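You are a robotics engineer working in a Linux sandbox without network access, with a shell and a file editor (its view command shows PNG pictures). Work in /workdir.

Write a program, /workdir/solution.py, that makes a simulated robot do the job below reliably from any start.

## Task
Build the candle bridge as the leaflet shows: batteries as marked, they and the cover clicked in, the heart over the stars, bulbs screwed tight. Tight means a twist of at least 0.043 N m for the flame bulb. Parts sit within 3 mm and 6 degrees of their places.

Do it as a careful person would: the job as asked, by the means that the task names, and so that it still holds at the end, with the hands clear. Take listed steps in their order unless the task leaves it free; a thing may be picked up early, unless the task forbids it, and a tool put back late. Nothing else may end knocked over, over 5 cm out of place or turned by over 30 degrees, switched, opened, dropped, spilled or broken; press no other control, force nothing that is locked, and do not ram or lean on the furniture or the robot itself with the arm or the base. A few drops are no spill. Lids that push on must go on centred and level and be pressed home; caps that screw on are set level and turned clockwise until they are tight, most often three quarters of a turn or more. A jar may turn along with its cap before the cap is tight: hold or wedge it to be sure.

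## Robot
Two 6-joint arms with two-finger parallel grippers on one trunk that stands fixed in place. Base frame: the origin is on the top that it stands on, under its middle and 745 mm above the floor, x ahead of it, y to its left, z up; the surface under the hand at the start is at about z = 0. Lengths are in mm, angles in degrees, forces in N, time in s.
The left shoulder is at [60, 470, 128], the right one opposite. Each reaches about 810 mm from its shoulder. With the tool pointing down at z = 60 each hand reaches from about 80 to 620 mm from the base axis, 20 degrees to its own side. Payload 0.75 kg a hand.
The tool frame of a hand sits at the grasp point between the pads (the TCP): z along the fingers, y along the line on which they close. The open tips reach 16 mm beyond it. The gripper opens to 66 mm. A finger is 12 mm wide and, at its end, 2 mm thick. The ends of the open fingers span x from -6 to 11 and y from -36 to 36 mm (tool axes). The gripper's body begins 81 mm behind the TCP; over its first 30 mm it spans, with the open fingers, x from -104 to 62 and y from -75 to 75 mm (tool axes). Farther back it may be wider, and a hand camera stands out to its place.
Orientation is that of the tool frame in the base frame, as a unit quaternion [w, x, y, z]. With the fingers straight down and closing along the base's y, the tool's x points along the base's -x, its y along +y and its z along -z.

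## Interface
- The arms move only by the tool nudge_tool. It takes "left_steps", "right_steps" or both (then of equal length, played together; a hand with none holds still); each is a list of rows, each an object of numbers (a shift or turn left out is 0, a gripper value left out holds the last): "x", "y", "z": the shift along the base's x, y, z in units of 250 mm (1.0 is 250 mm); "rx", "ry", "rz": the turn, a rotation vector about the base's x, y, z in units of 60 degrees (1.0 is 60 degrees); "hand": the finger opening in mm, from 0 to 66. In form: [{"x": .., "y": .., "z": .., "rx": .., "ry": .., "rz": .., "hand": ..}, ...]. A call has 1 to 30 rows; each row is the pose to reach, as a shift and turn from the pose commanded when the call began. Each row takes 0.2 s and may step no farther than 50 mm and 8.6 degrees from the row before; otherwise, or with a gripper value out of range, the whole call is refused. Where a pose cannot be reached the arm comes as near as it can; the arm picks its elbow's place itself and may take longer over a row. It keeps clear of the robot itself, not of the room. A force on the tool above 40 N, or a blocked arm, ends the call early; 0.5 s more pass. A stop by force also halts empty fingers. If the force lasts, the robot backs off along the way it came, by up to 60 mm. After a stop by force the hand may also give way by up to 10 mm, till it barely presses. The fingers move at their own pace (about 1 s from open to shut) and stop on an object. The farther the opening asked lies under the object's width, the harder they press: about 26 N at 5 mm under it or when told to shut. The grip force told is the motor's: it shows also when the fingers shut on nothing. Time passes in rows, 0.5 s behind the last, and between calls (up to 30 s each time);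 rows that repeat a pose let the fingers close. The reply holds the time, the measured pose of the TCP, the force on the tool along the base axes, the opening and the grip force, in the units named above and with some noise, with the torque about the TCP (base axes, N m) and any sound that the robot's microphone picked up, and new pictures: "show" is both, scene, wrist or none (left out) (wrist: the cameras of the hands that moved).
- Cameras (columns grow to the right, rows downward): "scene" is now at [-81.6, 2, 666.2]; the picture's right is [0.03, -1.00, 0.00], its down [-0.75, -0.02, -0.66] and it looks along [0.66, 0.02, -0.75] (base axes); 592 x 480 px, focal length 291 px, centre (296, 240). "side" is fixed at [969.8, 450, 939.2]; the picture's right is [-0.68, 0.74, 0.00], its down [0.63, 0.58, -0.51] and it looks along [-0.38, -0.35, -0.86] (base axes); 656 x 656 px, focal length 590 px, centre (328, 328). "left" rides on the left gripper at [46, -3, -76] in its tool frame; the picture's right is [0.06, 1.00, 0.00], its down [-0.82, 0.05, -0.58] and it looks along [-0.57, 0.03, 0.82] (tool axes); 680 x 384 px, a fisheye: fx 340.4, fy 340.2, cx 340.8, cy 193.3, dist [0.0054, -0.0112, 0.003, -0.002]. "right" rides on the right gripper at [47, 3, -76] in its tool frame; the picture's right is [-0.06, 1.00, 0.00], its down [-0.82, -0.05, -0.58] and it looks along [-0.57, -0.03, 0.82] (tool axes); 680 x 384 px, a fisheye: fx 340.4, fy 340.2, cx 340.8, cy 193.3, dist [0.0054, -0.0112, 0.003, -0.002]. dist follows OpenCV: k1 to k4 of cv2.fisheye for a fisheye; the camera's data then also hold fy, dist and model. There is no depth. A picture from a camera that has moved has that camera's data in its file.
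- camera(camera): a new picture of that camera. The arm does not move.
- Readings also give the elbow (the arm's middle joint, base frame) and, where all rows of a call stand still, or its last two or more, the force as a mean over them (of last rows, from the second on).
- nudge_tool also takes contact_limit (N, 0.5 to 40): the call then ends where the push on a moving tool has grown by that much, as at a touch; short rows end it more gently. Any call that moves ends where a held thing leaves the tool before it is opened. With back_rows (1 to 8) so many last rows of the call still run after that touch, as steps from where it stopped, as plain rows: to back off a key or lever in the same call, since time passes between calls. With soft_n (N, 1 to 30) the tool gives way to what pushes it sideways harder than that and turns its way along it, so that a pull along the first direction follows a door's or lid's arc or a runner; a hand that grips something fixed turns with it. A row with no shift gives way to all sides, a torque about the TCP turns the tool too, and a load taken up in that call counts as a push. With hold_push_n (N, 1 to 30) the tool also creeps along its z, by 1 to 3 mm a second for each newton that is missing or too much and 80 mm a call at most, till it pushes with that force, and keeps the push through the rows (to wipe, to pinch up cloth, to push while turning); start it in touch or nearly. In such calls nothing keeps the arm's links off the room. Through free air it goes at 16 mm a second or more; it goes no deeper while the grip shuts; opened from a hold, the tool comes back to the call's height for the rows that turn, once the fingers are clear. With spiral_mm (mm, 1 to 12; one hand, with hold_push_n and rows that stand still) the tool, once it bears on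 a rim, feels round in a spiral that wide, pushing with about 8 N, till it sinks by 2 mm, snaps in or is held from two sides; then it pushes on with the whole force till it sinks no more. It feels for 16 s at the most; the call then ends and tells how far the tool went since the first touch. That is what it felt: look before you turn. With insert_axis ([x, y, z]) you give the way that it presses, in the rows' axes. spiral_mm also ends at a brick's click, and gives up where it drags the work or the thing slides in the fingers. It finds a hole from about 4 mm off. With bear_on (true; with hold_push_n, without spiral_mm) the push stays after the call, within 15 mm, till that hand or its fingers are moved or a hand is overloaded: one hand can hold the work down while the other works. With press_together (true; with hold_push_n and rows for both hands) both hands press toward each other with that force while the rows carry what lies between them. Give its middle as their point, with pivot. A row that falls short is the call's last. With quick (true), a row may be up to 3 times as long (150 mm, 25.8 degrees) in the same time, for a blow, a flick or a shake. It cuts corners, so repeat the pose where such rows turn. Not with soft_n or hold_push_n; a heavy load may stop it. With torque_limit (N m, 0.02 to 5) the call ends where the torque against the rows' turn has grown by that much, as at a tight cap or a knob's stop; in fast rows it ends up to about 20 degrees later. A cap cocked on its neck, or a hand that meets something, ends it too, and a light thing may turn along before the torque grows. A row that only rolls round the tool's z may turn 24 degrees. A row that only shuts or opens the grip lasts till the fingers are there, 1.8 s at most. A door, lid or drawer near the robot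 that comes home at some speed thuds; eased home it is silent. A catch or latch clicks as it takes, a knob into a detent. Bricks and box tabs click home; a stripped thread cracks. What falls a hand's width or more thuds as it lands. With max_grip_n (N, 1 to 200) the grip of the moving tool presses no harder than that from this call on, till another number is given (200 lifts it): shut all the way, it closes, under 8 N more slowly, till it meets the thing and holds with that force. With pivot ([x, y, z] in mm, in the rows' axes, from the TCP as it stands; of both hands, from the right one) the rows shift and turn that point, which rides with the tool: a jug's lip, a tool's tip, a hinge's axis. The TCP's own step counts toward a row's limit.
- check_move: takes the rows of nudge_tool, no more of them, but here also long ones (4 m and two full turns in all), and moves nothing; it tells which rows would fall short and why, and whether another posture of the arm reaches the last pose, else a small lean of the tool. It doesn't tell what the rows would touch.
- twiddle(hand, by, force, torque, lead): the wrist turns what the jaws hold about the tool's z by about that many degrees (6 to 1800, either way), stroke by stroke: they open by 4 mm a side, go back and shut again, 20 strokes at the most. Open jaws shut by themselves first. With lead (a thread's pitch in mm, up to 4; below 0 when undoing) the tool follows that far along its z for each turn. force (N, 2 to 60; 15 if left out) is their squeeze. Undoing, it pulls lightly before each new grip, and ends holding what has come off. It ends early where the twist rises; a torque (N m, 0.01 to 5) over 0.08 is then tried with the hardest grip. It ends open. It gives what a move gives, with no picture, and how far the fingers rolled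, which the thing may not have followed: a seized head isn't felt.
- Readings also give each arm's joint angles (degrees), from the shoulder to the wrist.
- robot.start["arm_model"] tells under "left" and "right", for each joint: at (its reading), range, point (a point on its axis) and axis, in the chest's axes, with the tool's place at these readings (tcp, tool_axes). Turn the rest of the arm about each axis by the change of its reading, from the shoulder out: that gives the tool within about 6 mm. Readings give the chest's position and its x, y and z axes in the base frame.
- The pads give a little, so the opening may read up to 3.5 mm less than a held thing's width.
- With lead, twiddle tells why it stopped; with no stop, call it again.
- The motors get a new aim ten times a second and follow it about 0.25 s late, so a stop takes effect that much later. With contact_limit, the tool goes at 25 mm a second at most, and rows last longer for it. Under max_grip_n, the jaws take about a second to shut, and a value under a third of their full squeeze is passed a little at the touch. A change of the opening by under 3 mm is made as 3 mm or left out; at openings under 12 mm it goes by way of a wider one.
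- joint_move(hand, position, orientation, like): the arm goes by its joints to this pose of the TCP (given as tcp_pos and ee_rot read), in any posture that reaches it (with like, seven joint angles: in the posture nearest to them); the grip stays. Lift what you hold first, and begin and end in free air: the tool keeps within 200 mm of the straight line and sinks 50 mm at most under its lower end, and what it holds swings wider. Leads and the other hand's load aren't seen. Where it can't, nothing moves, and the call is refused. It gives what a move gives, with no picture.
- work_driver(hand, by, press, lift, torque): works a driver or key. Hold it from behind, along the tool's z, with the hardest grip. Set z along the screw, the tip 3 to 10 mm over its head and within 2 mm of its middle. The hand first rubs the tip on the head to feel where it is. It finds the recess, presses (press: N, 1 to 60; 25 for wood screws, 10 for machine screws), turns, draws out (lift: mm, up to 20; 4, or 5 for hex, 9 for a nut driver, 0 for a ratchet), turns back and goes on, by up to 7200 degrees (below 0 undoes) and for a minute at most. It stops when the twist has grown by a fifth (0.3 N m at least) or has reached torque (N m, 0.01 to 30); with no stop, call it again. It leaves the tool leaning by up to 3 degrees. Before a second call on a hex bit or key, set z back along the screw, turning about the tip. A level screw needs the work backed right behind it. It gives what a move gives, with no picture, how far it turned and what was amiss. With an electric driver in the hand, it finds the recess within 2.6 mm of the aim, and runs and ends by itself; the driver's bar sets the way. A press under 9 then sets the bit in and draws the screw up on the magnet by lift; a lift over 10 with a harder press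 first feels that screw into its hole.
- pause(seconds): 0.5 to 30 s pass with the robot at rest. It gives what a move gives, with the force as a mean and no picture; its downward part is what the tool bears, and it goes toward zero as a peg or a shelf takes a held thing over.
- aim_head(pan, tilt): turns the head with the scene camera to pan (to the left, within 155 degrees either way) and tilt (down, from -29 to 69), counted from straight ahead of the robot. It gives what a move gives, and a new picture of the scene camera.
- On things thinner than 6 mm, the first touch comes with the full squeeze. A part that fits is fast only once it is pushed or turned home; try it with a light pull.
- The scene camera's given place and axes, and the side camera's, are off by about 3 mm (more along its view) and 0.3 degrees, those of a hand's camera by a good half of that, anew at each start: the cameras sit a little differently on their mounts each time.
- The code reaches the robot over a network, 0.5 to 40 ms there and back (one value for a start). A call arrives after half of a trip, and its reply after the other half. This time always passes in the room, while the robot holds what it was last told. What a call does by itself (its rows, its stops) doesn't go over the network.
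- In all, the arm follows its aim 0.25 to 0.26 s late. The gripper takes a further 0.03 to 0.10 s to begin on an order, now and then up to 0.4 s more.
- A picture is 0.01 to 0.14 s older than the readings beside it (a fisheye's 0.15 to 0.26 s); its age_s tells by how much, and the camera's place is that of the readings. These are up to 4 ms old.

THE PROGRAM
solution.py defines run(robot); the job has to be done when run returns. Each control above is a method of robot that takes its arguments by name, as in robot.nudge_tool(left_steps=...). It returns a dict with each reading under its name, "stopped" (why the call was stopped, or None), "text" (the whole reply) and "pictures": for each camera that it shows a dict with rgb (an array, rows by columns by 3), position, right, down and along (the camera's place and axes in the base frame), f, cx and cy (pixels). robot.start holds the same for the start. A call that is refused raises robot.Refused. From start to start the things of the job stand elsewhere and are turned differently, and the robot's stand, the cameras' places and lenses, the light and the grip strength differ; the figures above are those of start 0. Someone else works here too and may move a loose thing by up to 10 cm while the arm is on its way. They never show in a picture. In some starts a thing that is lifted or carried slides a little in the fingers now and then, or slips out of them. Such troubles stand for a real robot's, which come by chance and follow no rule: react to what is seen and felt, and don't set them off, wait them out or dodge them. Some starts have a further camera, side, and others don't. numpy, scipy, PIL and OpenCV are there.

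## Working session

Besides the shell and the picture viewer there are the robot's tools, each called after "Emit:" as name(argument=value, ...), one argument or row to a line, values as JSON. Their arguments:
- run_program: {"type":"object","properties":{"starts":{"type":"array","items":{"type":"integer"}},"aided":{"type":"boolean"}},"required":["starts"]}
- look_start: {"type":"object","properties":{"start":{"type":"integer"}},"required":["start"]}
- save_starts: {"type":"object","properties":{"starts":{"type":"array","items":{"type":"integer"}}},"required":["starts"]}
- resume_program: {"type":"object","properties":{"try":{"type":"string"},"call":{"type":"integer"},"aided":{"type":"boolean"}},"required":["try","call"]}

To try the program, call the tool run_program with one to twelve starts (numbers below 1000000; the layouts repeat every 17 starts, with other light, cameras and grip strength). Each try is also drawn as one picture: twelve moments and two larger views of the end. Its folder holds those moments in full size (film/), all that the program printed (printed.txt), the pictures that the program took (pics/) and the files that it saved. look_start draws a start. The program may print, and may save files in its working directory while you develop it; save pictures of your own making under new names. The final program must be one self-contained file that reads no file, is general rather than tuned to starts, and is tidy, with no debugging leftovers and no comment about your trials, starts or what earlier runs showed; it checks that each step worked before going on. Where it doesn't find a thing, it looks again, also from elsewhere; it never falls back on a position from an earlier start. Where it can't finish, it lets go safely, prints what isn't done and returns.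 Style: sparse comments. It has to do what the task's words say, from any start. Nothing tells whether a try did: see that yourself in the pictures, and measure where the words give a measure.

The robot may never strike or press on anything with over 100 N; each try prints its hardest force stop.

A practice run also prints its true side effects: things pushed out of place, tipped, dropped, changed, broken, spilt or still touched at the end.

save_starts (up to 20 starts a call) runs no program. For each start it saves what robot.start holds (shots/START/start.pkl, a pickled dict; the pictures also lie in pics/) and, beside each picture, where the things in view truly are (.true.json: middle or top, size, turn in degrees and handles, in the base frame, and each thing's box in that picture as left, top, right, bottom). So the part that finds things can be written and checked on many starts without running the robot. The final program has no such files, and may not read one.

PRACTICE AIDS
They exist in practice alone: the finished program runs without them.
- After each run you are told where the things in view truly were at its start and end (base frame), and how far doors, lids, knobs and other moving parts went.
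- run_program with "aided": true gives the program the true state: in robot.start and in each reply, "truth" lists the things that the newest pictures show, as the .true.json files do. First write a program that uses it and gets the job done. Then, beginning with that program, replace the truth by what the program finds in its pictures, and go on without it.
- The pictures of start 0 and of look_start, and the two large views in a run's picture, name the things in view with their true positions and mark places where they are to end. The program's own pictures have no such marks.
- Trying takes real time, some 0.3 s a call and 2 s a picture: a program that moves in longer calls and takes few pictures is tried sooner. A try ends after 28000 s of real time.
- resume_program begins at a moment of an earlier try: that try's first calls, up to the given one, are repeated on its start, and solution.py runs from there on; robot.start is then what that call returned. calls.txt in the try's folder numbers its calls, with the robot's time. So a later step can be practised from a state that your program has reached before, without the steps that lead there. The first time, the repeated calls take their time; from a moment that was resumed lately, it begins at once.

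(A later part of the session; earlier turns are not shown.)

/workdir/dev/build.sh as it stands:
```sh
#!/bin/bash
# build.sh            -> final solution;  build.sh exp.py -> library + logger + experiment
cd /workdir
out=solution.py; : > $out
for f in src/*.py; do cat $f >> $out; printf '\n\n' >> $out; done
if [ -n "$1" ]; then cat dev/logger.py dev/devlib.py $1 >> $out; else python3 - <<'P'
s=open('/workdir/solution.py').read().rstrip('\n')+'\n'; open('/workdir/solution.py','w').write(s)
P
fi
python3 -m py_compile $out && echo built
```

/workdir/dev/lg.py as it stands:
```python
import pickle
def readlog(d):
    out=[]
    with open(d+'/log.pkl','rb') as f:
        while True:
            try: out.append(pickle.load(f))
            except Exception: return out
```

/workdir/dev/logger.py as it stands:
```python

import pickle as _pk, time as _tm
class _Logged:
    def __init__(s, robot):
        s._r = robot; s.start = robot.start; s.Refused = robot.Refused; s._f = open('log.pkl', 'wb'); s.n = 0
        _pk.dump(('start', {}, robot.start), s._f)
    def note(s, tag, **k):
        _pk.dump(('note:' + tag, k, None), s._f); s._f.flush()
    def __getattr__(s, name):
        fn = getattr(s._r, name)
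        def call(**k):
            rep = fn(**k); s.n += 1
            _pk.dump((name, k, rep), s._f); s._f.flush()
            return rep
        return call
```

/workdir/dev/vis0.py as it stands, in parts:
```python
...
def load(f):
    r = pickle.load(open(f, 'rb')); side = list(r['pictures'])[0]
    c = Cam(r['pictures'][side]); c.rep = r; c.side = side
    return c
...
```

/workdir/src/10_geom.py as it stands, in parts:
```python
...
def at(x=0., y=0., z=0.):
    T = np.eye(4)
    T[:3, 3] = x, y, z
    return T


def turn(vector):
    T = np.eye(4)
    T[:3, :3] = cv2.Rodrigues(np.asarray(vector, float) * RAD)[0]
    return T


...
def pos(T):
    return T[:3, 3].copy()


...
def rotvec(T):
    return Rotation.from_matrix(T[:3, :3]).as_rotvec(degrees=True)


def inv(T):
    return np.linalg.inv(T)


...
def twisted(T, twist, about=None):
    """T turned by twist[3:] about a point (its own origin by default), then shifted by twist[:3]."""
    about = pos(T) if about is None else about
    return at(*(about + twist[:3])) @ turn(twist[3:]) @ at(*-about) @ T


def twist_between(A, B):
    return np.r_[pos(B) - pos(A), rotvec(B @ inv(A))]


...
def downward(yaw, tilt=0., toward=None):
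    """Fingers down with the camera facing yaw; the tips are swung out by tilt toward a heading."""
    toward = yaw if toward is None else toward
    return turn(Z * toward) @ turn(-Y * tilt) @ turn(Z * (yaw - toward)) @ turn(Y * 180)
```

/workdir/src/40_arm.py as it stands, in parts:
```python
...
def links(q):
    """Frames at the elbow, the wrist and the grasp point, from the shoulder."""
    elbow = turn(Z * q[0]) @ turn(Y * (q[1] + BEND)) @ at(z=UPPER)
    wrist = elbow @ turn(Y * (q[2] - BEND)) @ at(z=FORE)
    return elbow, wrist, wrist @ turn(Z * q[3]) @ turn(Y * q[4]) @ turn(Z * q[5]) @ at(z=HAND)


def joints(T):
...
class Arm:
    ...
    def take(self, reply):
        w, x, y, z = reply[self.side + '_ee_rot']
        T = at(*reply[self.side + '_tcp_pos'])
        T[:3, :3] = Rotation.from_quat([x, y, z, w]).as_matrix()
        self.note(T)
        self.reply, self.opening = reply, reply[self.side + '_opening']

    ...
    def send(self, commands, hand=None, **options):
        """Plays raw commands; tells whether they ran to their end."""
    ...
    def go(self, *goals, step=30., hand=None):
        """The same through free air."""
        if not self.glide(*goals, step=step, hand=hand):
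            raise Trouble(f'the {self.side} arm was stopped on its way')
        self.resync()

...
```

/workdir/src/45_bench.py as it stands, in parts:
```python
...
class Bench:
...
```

```bash
cd /workdir; cat > dev/k6.py <<'E'
import sys; sys.path.insert(0,'/workdir/dev')
from tools import *
from scipy.optimize import least_squares
R=[]
for d in sorted(glob.glob('runs/*/log.pkl')):
    try: L=readlog(d[:-8])
    except Exception as e: print(e); continue
    for it in L:
        r=it[2]
        if isinstance(r,dict) and 'left_ee_rot' in r:
            for s in ('left','right'): R.append((s,np.array(r[s+'_joint angles'])[[0,1,3,4,5,6]],r[s+'_tcp_pos'],r[s+'_ee_rot'],r[s+'_elbow']))
for s in range(17):
    r=pickle.load(open(f'shots/{s}/start.pkl','rb'))
    for s in ('left','right'): R.append((s,np.array(r['arm_model'][s]['at'])[[0,1,3,4,5,6]],r[s+'_tcp_pos'],r[s+'_ee_rot'],r[s+'_elbow']))
U={}
for x in R: U[(x[0],)+tuple(np.round(x[1]/2))]=x
R=list(U.values()); print(len(R))
def res(p):
    up,fo,ha,be,be2,sx,sy,sz=p; o=[]
    for s,q,t,ro,el in R:
        B=at(sx,sy if s=='left' else -sy,sz)
        e=B@turn(Z*q[0])@turn(Y*(q[1]+be))@at(z=up); w=e@turn(Y*(q[2]-be2))@at(z=fo); T=w@turn(Z*q[3])@turn(Y*q[4])@turn(Z*q[5])@at(z=ha)
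        Q=np.eye(4); Q[:3,:3]=Rotation.from_quat([*ro[1:],ro[0]]).as_matrix()
        o+=[pos(e)-el,pos(T)-t,rotvec(T@inv(Q))*5]
    return np.concatenate(o)
p0=[305.94,300,199.7,11.31,11.31,60,470,127.8]
f=least_squares(res,p0); print(f.x.round(3).tolist()); r=f.fun.reshape(-1,9); print(r.mean(0),r.std(0)); r=res(p0).reshape(-1,9); print(r.mean(0),r.std(0))
print(np.sqrt(np.diag(np.linalg.inv(f.jac.T@f.jac)))*.25)
E
python3 dev/k6.py; for s in 0 1 2 3; do python3 -c "
import pickle; r=pickle.load(open('shots/$s/start.pkl','rb')); print(r['chest position'], r['arm_model']['left']['point'][:2],r['arm_model']['right']['point'][:2], r['chest axes'])"; done
```

```text
188
[163.824, 210.702, 199.815, -11.896, -13.631, 187.56, 318.792, 227.163]
[ 35.47 -24.95   2.09 -35.47  56.45  -2.09  -4.84   6.83  54.48] [ 21.97  93.18  42.44  25.46 133.59  48.32  17.69   2.61 229.26]
[  0.35  50.48  -0.36   0.26 187.17  -0.37  -0.64   0.19  54.48] [  0.34  88.58   0.36   0.24 237.97   0.31  17.07   0.33 229.29]
[0.04 0.03 0.03 0.01 0.01 0.02 0.01 0.04]
[0.0, -0.0, 127.8] [[60.0, 470.0, -48.0], [60.0, 470.0, 0.0]] [[60.0, -470.0, -48.0], [60.0, -470.0, 0.0]] [[1.0, 0.0, 0.0], [0.0, 1.0, 0.0], [0.0, 0.0, 1.0]]
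[0.0, 0.0, 128.1] [[60.0, 470.0, -48.0], [60.0, 470.0, 0.0]] [[60.0, -470.0, -48.0], [60.0, -470.0, 0.0]] [[1.0, 0.0, 0.0], [0.0, 1.0, 0.0], [0.0, 0.0, 1.0]]
[0.0, -0.1, 127.9] [[60.0, 470.0, -48.0], [60.0, 470.0, 0.0]] [[60.0, -470.0, -48.0], [60.0, -470.0, 0.0]] [[1.0, 0.0, 0.0], [0.0, 1.0, 0.0], [0.0, 0.0, 1.0]]
[0.2, -0.1, 128.0] [[60.0, 470.0, -48.0], [60.0, 470.0, 0.0]] [[60.0, -470.0, -48.0], [60.0, -470.0, 0.0]] [[1.0, 0.0, 0.0], [0.0, 1.0, 0.0], [0.0, 0.0, 1.0]]
```

```bash
cd /workdir; sed -i "s/^U={}/R=[(s,q*((-1,1,1,-1,1,-1) if s=='left' else 1),*o) for s,q,*o in R]\nU={}/" dev/k6.py; python3 dev/k6.py
```

```text
188
[305.894, 299.974, 199.895, 11.225, 11.264, 59.956, 470.034, 127.981]
[-0.    0.02 -0.    0.   -0.    0.   -0.07  0.02 -0.02] [0.34 0.32 0.33 0.24 0.21 0.27 0.29 0.33 0.37]
[ 0.35  0.05 -0.36  0.26  0.01 -0.37 -0.1   0.17 -0.02] [0.34 0.41 0.36 0.24 0.3  0.31 0.31 0.33 0.37]
[0.04 0.03 0.03 0.01 0.01 0.03 0.02 0.04]
```

```bash
cd /workdir; sed -i 's/^UPPER, FORE, HAND, BEND, STRETCH = .*/UPPER, FORE, HAND, BEND, STRETCH = 305.85, 300., 199.9, 11.227, 600./' src/40_arm.py; cat > dev/k7.py <<'E'
import sys; sys.path.insert(0,'/workdir/dev')
from tools import *
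def jac(q):
    T=links(q)[2]
    return np.array([twist_between(T,links(q+d*1e-3)[2])*1e3 for d in np.eye(6)]).T
def rd(r,side):
    w,x,y,z=r[side+'_ee_rot']; T=at(*r[side+'_tcp_pos']); T[:3,:3]=Rotation.from_quat([x,y,z,w]).as_matrix(); return T
def est(r,side):
    base=at(60,470 if side=='left' else -470,128)
    q=np.array(r[side+'_joint angles'])[[0,1,3,4,5,6]]*((-1,1,1,-1,1,-1) if side=='left' else 1)
    W=1/np.array([.07,.07,.07,.04,.04,.04]); J=jac(q)*W[:,None]; e=twist_between(base@links(q)[2],rd(r,side))*W
    return q+np.linalg.solve(J.T@J+np.eye(6)/.035**2,J.T@e)
def track(d,side):
    L=readlog(d); base=at(60,470 if side=='left' else -470,128); C=None; out=[]
    for i,(name,k,r) in enumerate(L):
        if name=='joint_move' and k['hand']==side:
            w,x,y,z=k['orientation']; C=at(*k['position']); C[:3,:3]=Rotation.from_quat([x,y,z,w]).as_matrix(); rows=[C]
        elif name=='nudge_tool' and side+'_steps' in k and C is not None:
            rows=[twisted(C,np.array([s.get(a,0) for a in ('x','y','z','rx','ry','rz')])*(250,250,250,60,60,60)) for s in k[side+'_steps']]; C=rows[-1]
        elif name=='pause' and C is not None: rows=[C]
        else: continue
        out.append(dict(i=i,qc=np.array([joints(inv(base)@T) for T in rows]),q=est(r,side),C=C,r=r,k=k))
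    return out
if __name__=='__main__':
    o=track('runs/007_start0','right'); p=o[0]
    for e in o:
        print(e['i'],'dqc',e['qc'][-1]-p['qc'][-1],'dq',e['q']-p['q'],'lag',e['qc'][-1]-e['q']); p=e
E
python3 dev/k7.py | sed 's/  */ /g'
```

```text
3 dqc [0. 0. 0. 0. 0. 0.] dq [0. 0. 0. 0. 0. 0.] lag [-0.04 -0.81 -0.1 0.26 -0.87 -0.47]
4 dqc [0. 0. 0. 0. 0. 0.] dq [-0.01 0.01 -0.02 0.07 -0.22 -0.29] lag [-0.03 -0.82 -0.09 0.19 -0.65 -0.18]
5 dqc [0. 0. 0. 0. 0. 0.] dq [-0. 0.04 -0.07 -0. 0.01 0. ] lag [-0.03 -0.85 -0.01 0.19 -0.67 -0.18]
6 dqc [0. 0. 0. 0. 0. 0.] dq [ 0. 0.01 0. -0. -0. -0. ] lag [-0.03 -0.86 -0.02 0.19 -0.66 -0.18]
7 dqc [0. 0. 0. 0. 0. 0.] dq [-0.01 0.01 -0. -0. -0.01 -0. ] lag [-0.02 -0.87 -0.01 0.2 -0.65 -0.18]
8 dqc [0. 0. 0. 0. 0. 0.] dq [-0. 1.65 -0.87 -0. 0.38 -0.02] lag [-0.02 -2.52 0.86 0.2 -1.04 -0.16]
9 dqc [0. 0. 0. 0. 0. 0.] dq [-0.01 -0.04 0.42 0. -0.23 0.04] lag [-0.02 -2.48 0.44 0.2 -0.81 -0.19]
10 dqc [0. 0. 0. 0. 0. 0.] dq [ 0.01 -0.03 -0.23 0. -0.01 0.02] lag [-0.03 -2.45 0.66 0.19 -0.8 -0.21]
11 dqc [0. 0. 0. 0. 0. 0.] dq [-0.02 -0.13 0.68 0.04 -0.3 -0.05] lag [-0.01 -2.32 -0.02 0.15 -0.5 -0.16]
12 dqc [0. 0. 0. 0. 0. 0.] dq [ 0.04 -0.07 0.29 -0.04 -0.23 -0.13] lag [-0.05 -2.25 -0.31 0.2 -0.27 -0.03]
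13 dqc [0. 0. 0. 0. 0. 0.] dq [-0.03 -0. -0.79 0.05 0.39 0.13] lag [-0.02 -2.25 0.48 0.15 -0.66 -0.17]
14 dqc [0. 0. 0. 0. 0. 0.] dq [ 0. -0.07 0.12 -0. -0.08 -0. ] lag [-0.02 -2.18 0.36 0.15 -0.58 -0.16]
15 dqc [0. 0. 0. 0. 0. 0.] dq [-0. -0.01 0. -0. -0.02 0.03] lag [-0.02 -2.17 0.36 0.15 -0.56 -0.19]
16 dqc [0. 0. 0. 0. 0. 0.] dq [-0.02 -0. -0. 0.05 0. -0.01] lag [ 0. -2.16 0.36 0.1 -0.56 -0.18]
17 dqc [ 0. -0.05 0.23 0. -0.17 -0.04] dq [ 0. -0.02 0.7 -0.02 -0.38 -0.11] lag [-0. -2.19 -0.11 0.13 -0.36 -0.12]
18 dqc [ 0. -0.05 0.23 0. -0.17 -0.04] dq [-0.01 -0.03 0.02 -0. -0.02 -0. ] lag [ 0.01 -2.21 0.1 0.13 -0.52 -0.16]
19 dqc [ 0. -0.05 0.22 0. -0.17 -0.04] dq [-0. -0.05 0.38 -0. -0.3 -0.03] lag [ 0.01 -2.2 -0.06 0.14 -0.39 -0.16]
20 dqc [ 0. -0.04 0.22 0. -0.17 -0.04] dq [-0.02 -0.01 -0. 0.06 0.01 -0.06] lag [ 0.03 -2.24 0.16 0.09 -0.57 -0.14]
21 dqc [ 0. -0.04 0.22 0. -0.17 -0.04] dq [ 0. -0.05 0.11 -0. -0.11 -0.01] lag [ 0.02 -2.23 0.27 0.09 -0.63 -0.17]
22 dqc [ 0. -0.04 0.21 0. -0.17 -0.04] dq [-0. -0.04 0.27 0.01 -0.22 -0.08] lag [ 0.03 -2.24 0.21 0.09 -0.58 -0.13]
23 dqc [ 0. -0.04 0.21 0. -0.17 -0.04] dq [ 0.01 -0.01 -0.01 0. -0. 0. ] lag [ 0.02 -2.27 0.44 0.09 -0.74 -0.18]
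24 dqc [ 0. 0.06 -0.3 -0.01 0.24 0.06] dq [-0.01 0.01 -0.07 -0. 0.02 -0. ] lag [ 0.03 -2.21 0.2 0.09 -0.52 -0.12]
25 dqc [ 0. 0.06 -0.31 -0.01 0.24 0.06] dq [ 0.01 -0.04 -0.01 0. 0.03 0.01] lag [ 0.02 -2.11 -0.1 0.08 -0.3 -0.07]
26 dqc [ 0. 0.06 -0.31 -0. 0.24 0.06] dq [ 0.01 0.02 -1. -0. 0.58 -0.03] lag [ 0.01 -2.06 0.59 0.08 -0.64 0.01]
27 dqc [ 0. 0.07 -0.32 -0. 0.25 0.06] dq [ 0. 0.02 -0.09 -0.01 0.2 0.07] lag [ 0.01 -2.02 0.37 0.08 -0.59 -0. ]
28 dqc [ 0. 0.07 -0.33 -0. 0.25 0.06] dq [-0.02 0. -0.31 0. 0.18 0.02] lag [ 0.02 -1.95 0.35 0.07 -0.52 0.04]
29 dqc [ 0. 0.07 -0.33 -0. 0.25 0.06] dq [-0. -0.02 -0.01 0. 0.01 0. ] lag [ 0.02 -1.86 0.03 0.07 -0.28 0.1 ]
30 dqc [ 0. 0.08 -0.34 -0. 0.26 0.06] dq [ 0.01 0.04 -0.6 -0. 0.62 0.18] lag [ 0.01 -1.82 0.29 0.07 -0.64 -0.03]
31 dqc [ 0. 0.08 -0.35 -0. 0.26 0.06] dq [ 0.01 -0.01 -0.02 0. 0.07 0.01] lag [ 0.01 -1.72 -0.04 0.06 -0.46 0.03]
32 dqc [ 0. 0.08 -0.35 -0. 0.26 0.06] dq [-0.02 0.03 -0.98 -0. 0.6 0.22] lag [ 0.02 -1.67 0.59 0.06 -0.79 -0.13]
33 dqc [ 0. 0.09 -0.36 -0. 0.27 0.06] dq [ 0. -0.02 0.03 -0. -0.06 -0.01] lag [ 0.02 -1.56 0.19 0.06 -0.47 -0.06]
34 dqc [ 0. 0.09 -0.37 -0. 0.27 0.06] dq [-0. 0.01 -0.02 0. 0.08 0.01] lag [ 0.02 -1.47 -0.16 0.06 -0.27 -0.01]
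35 dqc [-0.04 0.19 -0.37 0.01 0.18 0. ] dq [-0. -0.02 -0.01 0. 0.01 0. ] lag [-0.02 -1.26 -0.52 0.06 -0.1 -0. ]
36 dqc [-0.04 0.2 -0.38 0.01 0.18 0.01] dq [ 0.01 0.08 -0.81 0. 0.4 -0.01] lag [-0.06 -1.15 -0.09 0.07 -0.31 0.01]
37 dqc [-0.04 0.2 -0.39 0.01 0.19 0.01] dq [-0. 0.01 -0.1 0. 0.08 0.01] lag [-0.1 -0.96 -0.37 0.07 -0.21 0.01]
38 dqc [-0.04 0.21 -0.39 0.01 0.19 0.01] dq [ 0. 0.02 -0.06 -0. 0.04 0. ] lag [-0.13 -0.78 -0.7 0.08 -0.05 0.01]
39 dqc [-0.04 0.21 -0.4 0.01 0.2 0.01] dq [-0.01 0.28 -1.09 0. 0.63 -0.01] lag [-0.16 -0.84 -0.02 0.09 -0.48 0.03]
40 dqc [-0.04 0.22 -0.41 0.01 0.2 0.01] dq [-0.06 0.09 -0.13 -0.01 0.06 0.02] lag [-0.14 -0.72 -0.3 0.1 -0.34 0.02]
41 dqc [ 0.04 -0.22 0.41 -0.01 -0.2 -0.01] dq [-0.01 -0.07 1. -0. -0.51 -0. ] lag [-0.1 -0.87 -0.89 0.1 -0.03 0.01]
42 dqc [ 0.04 -0.21 0.4 -0.01 -0.2 -0.01] dq [-0.01 -0.04 0.17 -0. -0.11 -0.02] lag [-0.06 -1.04 -0.66 0.09 -0.12 0.02]
43 dqc [ 0.04 -0.21 0.39 -0.01 -0.19 -0.01] dq [ 0.01 0. -0. 0. -0. 0. ] lag [-0.03 -1.24 -0.27 0.08 -0.31 0.01]
44 dqc [ 0.04 -0.2 0.39 -0.01 -0.19 -0.01] dq [-0.01 0.02 -0.19 0. 0.19 0.01] lag [ 0.01 -1.47 0.3 0.08 -0.69 -0.01]
45 dqc [ 0.04 -0.2 0.38 -0.01 -0.18 -0.01] dq [ 0.01 0.02 -0.07 0. 0.03 0.01] lag [ 0.04 -1.69 0.75 0.07 -0.9 -0.02]
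46 dqc [ 0.04 -0.19 0.37 -0.01 -0.18 -0. ] dq [ 0. -0.04 0.09 0. -0.07 -0. ] lag [ 0.08 -1.84 1.03 0.06 -1.01 -0.02]
47 dqc [ 0.04 -0.19 0.36 -0.01 -0.18 -0. ] dq [-0. -0.01 0.66 0. -0.35 0.02] lag [ 0.12 -2.02 0.74 0.05 -0.84 -0.05]
48 dqc [ 0.04 -0.19 0.36 -0.01 -0.17 -0. ] dq [ 0. 0.01 -0.07 -0. 0.04 0.01] lag [ 0.16 -2.22 1.16 0.05 -1.05 -0.06]
49 dqc [-0.04 -0.19 0.37 0.01 -0.16 -0.07] dq [-0. -0.1 0.61 -0.01 -0.41 -0.01] lag [ 0.12 -2.32 0.92 0.07 -0.8 -0.11]
50 dqc [-0.04 -0.19 0.36 0.01 -0.16 -0.07] dq [ 0.01 -0.01 0. 0. 0.01 0. ] lag [ 0.08 -2.5 1.28 0.08 -0.97 -0.19]
51 dqc [-0.04 -0.19 0.36 0.01 -0.16 -0.07] dq [-0. -0.06 0.94 -0. -0.45 -0.06] lag [ 0.05 -2.62 0.69 0.09 -0.68 -0.21]
52 dqc [-0.04 -0.18 0.35 0.01 -0.15 -0.07] dq [-0.02 -0. 0.12 0. -0.01 -0.08] lag [ 0.03 -2.81 0.92 0.1 -0.82 -0.2 ]
53 dqc [-0.04 -0.18 0.34 0.01 -0.15 -0.07] dq [ 0. -0.24 0.75 0. -0.38 -0.1 ] lag [-0.01 -2.75 0.52 0.11 -0.59 -0.17]
54 dqc [-0.04 -0.18 0.34 0.01 -0.15 -0.07] dq [ 0.01 -0.06 0.06 0. -0.02 0. ] lag [-0.05 -2.87 0.8 0.11 -0.73 -0.24]
55 dqc [ 0.04 0.18 -0.34 -0.01 0.15 0.07] dq [-0. -0.02 -0.01 0. 0.01 0. ] lag [-0.01 -2.68 0.47 0.1 -0.59 -0.18]
56 dqc [ 0.04 0.18 -0.34 -0.01 0.15 0.07] dq [-0.01 -0.02 -0.07 -0. 0.06 0. ] lag [ 0.04 -2.48 0.2 0.09 -0.49 -0.11]
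57 dqc [ 0.04 0.18 -0.35 -0.01 0.15 0.07] dq [ 0.03 -0.01 -0.48 0. 0.08 0.03] lag [ 0.04 -2.28 0.33 0.08 -0.41 -0.07]
58 dqc [ 0.04 0.19 -0.36 -0.01 0.16 0.07] dq [-0.01 0.01 -0.41 0. 0.2 -0.01] lag [ 0.09 -2.11 0.39 0.07 -0.46 0.01]
59 dqc [ 0.04 0.19 -0.36 -0.01 0.16 0.07] dq [ 0.01 -0.03 -0.02 0. 0. 0.01] lag [ 0.12 -1.89 0.04 0.05 -0.3 0.08]
60 dqc [ 0.04 0.19 -0.37 -0.01 0.16 0.07] dq [ 0.02 0.01 -0.72 -0. 0.37 0.08] lag [ 0.13 -1.71 0.39 0.04 -0.51 0.07]
61 dqc [ 0.04 0.2 -0.38 -0.01 0.17 0.07] dq [-0.01 0.04 -0.47 -0.02 0.31 0.15] lag [ 0.18 -1.55 0.49 0.05 -0.66 -0. ]
62 dqc [ 0.03 0.2 -0.38 -0.01 0.17 0.07] dq [ 0.01 -0. -0.01 0. -0.01 0. ] lag [ 0.21 -1.34 0.11 0.04 -0.48 0.07]
64 dqc [-13.93 -27.74 47.69 -12.95 -7.4 78.3 ] dq [-13.58 -27.28 47.93 -12.92 -7.7 78.13] lag [-0.14 -1.81 -0.12 0.01 -0.17 0.24]
65 dqc [0. 0. 0. 0. 0. 0.] dq [-0.01 -0.05 0.09 -0. -0. 0.1 ] lag [-0.13 -1.75 -0.21 0.01 -0.17 0.13]
66 dqc [0. 0. 0. 0. 0. 0.] dq [-0. -0.08 0.1 -0. -0.08 -0. ] lag [-0.12 -1.68 -0.31 0.01 -0.09 0.14]
67 dqc [0. 0. 0. 0. 0. 0.] dq [ 0.02 -0.01 -0. -0.05 0.01 0.01] lag [-0.14 -1.67 -0.3 0.06 -0.1 0.12]
68 dqc [0. 0. 0. 0. 0. 0.] dq [-0.01 -0.01 0. -0. 0.01 -0. ] lag [-0.13 -1.66 -0.31 0.06 -0.11 0.13]
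69 dqc [0. 0. 0. 0. 0. 0.] dq [-0.05 -0.25 -0.47 -0.02 0.21 0.08] lag [-0.08 -1.4 0.16 0.08 -0.31 0.04]
70 dqc [0. 0. 0. 0. 0. 0.] dq [ 0.02 -0.06 0.06 -0.03 0.09 0.01] lag [-0.1 -1.34 0.1 0.11 -0.4 0.03]
71 dqc [0. 0. 0. 0. 0. 0.] dq [ 0.03 -0. 0.43 0.02 -0.33 0.12] lag [-0.13 -1.34 -0.33 0.1 -0.07 -0.08]
72 dqc [0. 0. 0. 0. 0. 0.] dq [-0.04 -0.09 -0.51 -0.01 0.34 -0.02] lag [-0.08 -1.24 0.18 0.1 -0.41 -0.07]
73 dqc [0. 0. 0. 0. 0. 0.] dq [-0.02 -0.06 0.2 0.03 -0.22 -0.01] lag [-0.07 -1.19 -0.02 0.07 -0.2 -0.06]
74 dqc [0. 0. 0. 0. 0. 0.] dq [ 0.01 -0.06 0.13 -0.04 -0.02 0.01] lag [-0.08 -1.12 -0.15 0.11 -0.18 -0.06]
75 dqc [0. 0. 0. 0. 0. 0.] dq [-0. -0.01 0.02 -0. 0.01 -0. ] lag [-0.07 -1.11 -0.17 0.11 -0.19 -0.06]
76 dqc [0. 0. 0. 0. 0. 0.] dq [-0. -0.02 0.02 -0. -0.02 -0. ] lag [-0.07 -1.09 -0.19 0.11 -0.18 -0.06]
77 dqc [0. 0. 0. 0. 0. 0.] dq [0.01 0. 0.01 0. 0. 0. ] lag [-0.08 -1.1 -0.2 0.1 -0.18 -0.06]
78 dqc [ 0. 0.03 0.1 -0. -0.12 -0. ] dq [-0.01 -0. 0.01 -0. 0. -0. ] lag [-0.07 -1.07 -0.12 0.11 -0.3 -0.06]
79 dqc [ 0. 0.03 0.1 -0. -0.12 0. ] dq [-0.01 -0.02 0.27 -0. -0.29 -0. ] lag [-0.06 -1.02 -0.29 0.11 -0.13 -0.06]
80 dqc [ 0. 0.03 0.09 -0. -0.12 0. ] dq [-0. -0.01 0.02 -0. 0.01 -0. ] lag [-0.06 -0.98 -0.21 0.11 -0.26 -0.06]
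81 dqc [ 0. 0.03 0.09 -0. -0.12 0. ] dq [0.01 0. 0.01 0. 0. 0. ] lag [-0.06 -0.96 -0.13 0.11 -0.39 -0.06]
82 dqc [ 0. 0.03 0.09 -0. -0.12 0. ] dq [-0.01 -0.01 0.07 0.04 -0.19 -0.01] lag [-0.05 -0.93 -0.11 0.08 -0.32 -0.05]
83 dqc [ 0. 0.03 0.09 -0. -0.12 0. ] dq [ 0.01 0.01 0. -0.02 -0.11 0.01] lag [-0.06 -0.91 -0.02 0.1 -0.34 -0.06]
84 dqc [ 0. 0.03 0.09 -0. -0.12 0. ] dq [ 0.01 0.01 -0. 0. -0.01 0. ] lag [-0.07 -0.9 0.08 0.09 -0.45 -0.06]
85 dqc [ 0. -0.04 -0.13 0. 0.17 0. ] dq [-0. -0.03 0.07 -0. -0.08 0. ] lag [-0.07 -0.91 -0.13 0.09 -0.19 -0.06]
86 dqc [ 0. -0.04 -0.13 0. 0.17 0. ] dq [0. 0. 0. 0. 0. 0.] lag [-0.07 -0.94 -0.26 0.09 -0.02 -0.06]
87 dqc [ 0. -0.04 -0.14 0. 0.17 0. ] dq [ 0. -0.01 -0. -0. 0.01 -0. ] lag [-0.07 -0.97 -0.39 0.09 0.15 -0.06]
88 dqc [ 0. -0.04 -0.14 0. 0.17 0. ] dq [ 0. 0.03 -0.07 0. 0.08 -0. ] lag [-0.07 -1.04 -0.46 0.09 0.24 -0.06]
89 dqc [ 0. -0.04 -0.14 0. 0.17 0. ] dq [ 0.01 -0.02 0.02 -0.04 0.11 0.01] lag [-0.08 -1.05 -0.61 0.13 0.31 -0.07]
90 dqc [ 0. -0.04 -0.14 0. 0.17 0. ] dq [-0. 0.01 -0.1 0.02 0.26 -0. ] lag [-0.07 -1.1 -0.65 0.11 0.22 -0.06]
91 dqc [ 0. -0.04 -0.14 0. 0.17 0. ] dq [-0.01 -0.03 -0.19 -0.02 0.34 -0. ] lag [-0.06 -1.1 -0.6 0.13 0.05 -0.06]
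92 dqc [ 0. -0.03 -0.14 0. 0.17 0. ] dq [ 0.01 -0. -0.12 0.01 0.16 0.01] lag [-0.08 -1.13 -0.62 0.12 0.07 -0.07]
93 dqc [ 0. -0.03 -0.14 0. 0.17 -0. ] dq [ 0.01 -0. -0.07 0. 0.11 0. ] lag [-0.08 -1.16 -0.69 0.12 0.13 -0.07]
94 dqc [ 0. -0.03 -0.14 0. 0.17 0. ] dq [-0.01 -0.01 -0.2 0.02 0.21 -0.01] lag [-0.07 -1.19 -0.63 0.1 0.1 -0.06]
95 dqc [ 0. -0.03 -0.14 0. 0.17 -0. ] dq [ 0.01 0.01 -0.14 -0.04 0.18 0.01] lag [-0.08 -1.23 -0.63 0.13 0.1 -0.07]
96 dqc [-0.03 0.09 -0.13 0. 0.05 -0.03] dq [-0.01 0.01 -0.05 0.04 0.02 -0.01] lag [-0.1 -1.15 -0.71 0.1 0.13 -0.09]
97 dqc [-0.03 0.09 -0.13 0. 0.05 -0.03] dq [ 0.01 -0.03 0. -0.02 -0.01 0.01] lag [-0.14 -1.03 -0.85 0.12 0.19 -0.13]
98 dqc [-0.03 0.09 -0.13 0. 0.05 -0.03] dq [-0.01 -0. -0.01 -0. -0. -0. ] lag [-0.17 -0.95 -0.97 0.12 0.24 -0.16]
99 dqc [-0.03 0.09 -0.13 0. 0.05 -0.03] dq [-0.08 -0.01 -0.03 -0.03 0. -0.14] lag [-0.12 -0.85 -1.07 0.16 0.28 -0.06]
100 dqc [-0.03 0.09 -0.13 0. 0.05 -0.03] dq [ 0.01 0.04 -0.16 0.06 0.03 0.05] lag [-0.17 -0.8 -1.04 0.09 0.3 -0.14]
101 dqc [-0.03 0.09 -0.13 0. 0.05 -0.03] dq [ 0.01 -0.02 -0.15 -0.02 0.01 0.01] lag [-0.21 -0.69 -1.02 0.12 0.34 -0.18]
102 dqc [ 0.03 -0.09 0.13 -0. -0.05 0.03] dq [-0.02 -0.02 -0.01 0.03 -0.01 -0.01] lag [-0.16 -0.76 -0.88 0.08 0.31 -0.13]
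103 dqc [ 0.03 -0.09 0.13 -0. -0.05 0.03] dq [ 0. -0. 0. -0.02 -0.03 0. ] lag [-0.13 -0.84 -0.74 0.11 0.29 -0.11]
104 dqc [ 0.03 -0.09 0.13 -0. -0.05 0.03] dq [ 0. 0.01 -0.04 0. 0.04 -0. ] lag [-0.1 -0.94 -0.57 0.11 0.2 -0.07]
105 dqc [ 0.03 -0.09 0.13 -0. -0.05 0.03] dq [-0. -0.02 0.04 -0. -0.03 0. ] lag [-0.06 -1. -0.47 0.11 0.19 -0.04]
106 dqc [ 0.03 -0.09 0.13 -0. -0.05 0.03] dq [ 0.01 -0.02 0.01 0. 0.01 0. ] lag [-0.04 -1.07 -0.34 0.11 0.13 -0.01]
107 dqc [ 0.03 -0.09 0.13 -0. -0.05 0.03] dq [0. 0. 0. 0. 0. 0.] lag [-0. -1.16 -0.21 0.11 0.08 0.03]
108 dqc [ 0.03 -0.09 0.13 -0. -0.05 0.03] dq [-0. -0.01 0.02 -0. 0.01 -0. ] lag [ 0.03 -1.23 -0.1 0.11 0.02 0.06]
109 dqc [ 0.03 -0.08 0.13 -0. -0.05 0.03] dq [-0. 0. -0. 0.02 0.03 -0. ] lag [ 0.07 -1.32 0.04 0.08 -0.06 0.1 ]
110 dqc [-0.05 -0.05 0.09 0. -0.03 -0.05] dq [ 0.02 -0.05 0.33 -0.05 -0.02 0.01] lag [ 0. -1.32 -0.21 0.13 -0.07 0.03]
111 dqc [-0.05 -0.05 0.08 0. -0.03 -0.05] dq [ 0. -0.01 0.08 0. -0.03 0. ] lag [-0.05 -1.36 -0.2 0.13 -0.07 -0.02]
112 dqc [-0.05 -0.05 0.08 0. -0.03 -0.05] dq [-0. -0.01 0.02 -0. 0.01 -0. ] lag [-0.1 -1.41 -0.14 0.13 -0.11 -0.07]
113 dqc [-0.05 -0.05 0.08 0. -0.03 -0.05] dq [-0.01 -0. 0.01 -0. 0. -0. ] lag [-0.15 -1.46 -0.06 0.13 -0.15 -0.12]
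114 dqc [-0.05 -0.05 0.08 0. -0.03 -0.05] dq [-0. 0.01 0.15 -0.02 0.02 -0. ] lag [-0.19 -1.52 -0.12 0.15 -0.2 -0.17]
115 dqc [-0.05 -0.05 0.08 0. -0.03 -0.05] dq [ 0.01 -0.05 0.06 0. -0.04 0. ] lag [-0.25 -1.52 -0.1 0.15 -0.19 -0.23]
116 dqc [ 0.05 0.05 -0.08 -0. 0.03 0.05] dq [-0.02 -0.04 0.2 0.02 -0.18 -0.01] lag [-0.18 -1.43 -0.38 0.13 0.02 -0.16]
117 dqc [ 0.05 0.05 -0.08 -0. 0.03 0.05] dq [ 0. -0.01 -0. -0. 0.01 -0. ] lag [-0.13 -1.37 -0.46 0.13 0.04 -0.11]
118 dqc [ 0.05 0.05 -0.08 -0. 0.03 0.05] dq [ 0. 0.01 -0.04 0. 0.05 0. ] lag [-0.07 -1.32 -0.51 0.13 0.02 -0.06]
119 dqc [ 0.05 0.05 -0.08 -0. 0.03 0.05] dq [-0.01 -0.02 -0. -0. 0.01 -0. ] lag [-0.01 -1.24 -0.59 0.14 0.03 -0. ]
120 dqc [ 0.05 0.05 -0.08 -0. 0.03 0.05] dq [ 0. -0.01 -0.03 0. 0. 0. ] lag [ 0.04 -1.18 -0.65 0.13 0.06 0.05]
121 dqc [ 0.05 0.05 -0.09 -0. 0.03 0.05] dq [-0. -0.03 0.02 -0. -0.01 -0. ] lag [ 0.09 -1.1 -0.75 0.13 0.1 0.1 ]
122 dqc [ 0.05 0.05 -0.09 -0. 0.03 0.05] dq [ 0.01 -0. -0.04 -0. -0.01 0. ] lag [ 0.13 -1.04 -0.8 0.14 0.14 0.15]
123 dqc [ 0.05 0.05 -0.09 -0. 0.03 0.05] dq [ 0.07 -0.04 -0.09 0.01 0.06 0.19] lag [ 0.11 -0.95 -0.79 0.12 0.11 0.01]
```

```bash
cd /workdir; cat > dev/x2.py <<'E'
def run(robot):
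    robot = _Logged(robot); b = Bench(robot); arm = b.right
    b.left.go(at(310, 500, 300) @ downward(0), step=45.)
    def jm(T):
        q = Rotation.from_matrix(T[:3, :3]).as_quat()
        r = robot.joint_move(hand='right', position=pos(T).tolist(), orientation=[q[3], *q[:3]]); arm.take(r); arm.command = T
    T = at(445, 0, 130) @ downward(93, 18); jm(T)
    q0 = joints(inv(arm.base) @ T)
    def mv(*qs):
        arm.send([arm.base @ links(q)[2] for q in qs])
    e = np.eye(6); q = q0.copy()
    for d in (0.5, 1.2, 3):
        for k in range(7):
            q = q + e[2] * .2; mv(q + e[5] * d, q, q)
    d = 1.2
    for j, s, n in ((2, -.2, 12), (0, .05, 8), (0, -.05, 10), (1, .2, 12), (1, -.2, 12), (4, .1, 6), (4, -.1, 8), (3, .1, 5), (3, -.1, 6)):
        for k in range(n):
            q = q + e[j] * s; mv(q + e[5] * d, q, q)
    for k in range(14):
        q = q + e[5] * .15; mv(q, q)
E
dev/build.sh dev/x2.py
```

```text
built
```

Emit:
run_program(
  starts=[0],
)

```text
start 0: the program ran to its end; ended at 130 s after 116 calls; force stops 0; side effects: none; picture: runs/008_start0/film.png
truly, at the start (base frame, mm): candle plinth middle [472.0, 70.0, 21.0], turned 94.0 degrees; stepped arch middle [475.0, -346.0, 101.0], turned -179.0 degrees; drip ring middle [590.0, 308.0, 10.0], turned 90.0 degrees; candle sleeve middle [590.0, 383.0, 37.0], turned 90.0 degrees; drip ring middle [526.0, 308.0, 10.0], turned 90.0 degrees; candle sleeve middle [526.0, 383.0, 37.0], turned 90.0 degrees; drip ring middle [462.0, 309.0, 10.0], turned 90.0 degrees; candle sleeve middle [462.0, 384.0, 37.0], turned 90.0 degrees; drip ring middle [398.0, 309.0, 10.0], turned 90.0 degrees; candle sleeve middle [398.0, 384.0, 37.0], turned 90.0 degrees; drip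 ring middle [334.0, 309.0, 10.0], turned 90.0 degrees; candle sleeve middle [334.0, 384.0, 37.0], turned 90.0 degrees; blue battery middle [589.0, -185.0, 17.0], turned 91.0 degrees; blue battery middle [519.0, -185.0, 17.0], turned 91.0 degrees; blue battery middle [449.0, -186.0, 17.0], turned 91.0 degrees; battery cover middle [474.0, -269.0, 15.0], turned -179.0 degrees
truly, at the end (base frame, mm): candle plinth middle [472.0, 70.0, 21.0], turned 94.0 degrees; stepped arch middle [475.0, -346.0, 101.0], turned -179.0 degrees; drip ring middle [590.0, 308.0, 10.0], turned 90.0 degrees; candle sleeve middle [590.0, 383.0, 37.0], turned 90.0 degrees; drip ring middle [526.0, 308.0, 10.0], turned 90.0 degrees; candle sleeve middle [526.0, 383.0, 37.0], turned 90.0 degrees; drip ring middle [462.0, 309.0, 10.0], turned 90.0 degrees; candle sleeve middle [462.0, 384.0, 37.0], turned 90.0 degrees; drip ring middle [398.0, 309.0, 10.0], turned 90.0 degrees; candle sleeve middle [398.0, 384.0, 37.0], turned 90.0 degrees; drip ring middle [334.0, 309.0, 10.0], turned 90.0 degrees; candle sleeve middle [334.0, 384.0, 37.0], turned 90.0 degrees; blue battery middle [589.0, -185.0, 17.0], turned 91.0 degrees; blue battery middle [519.0, -185.0, 17.0], turned 91.0 degrees; blue battery middle [449.0, -186.0, 17.0], turned 91.0 degrees; battery cover middle [474.0, -269.0, 15.0], turned -179.0 degrees
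```

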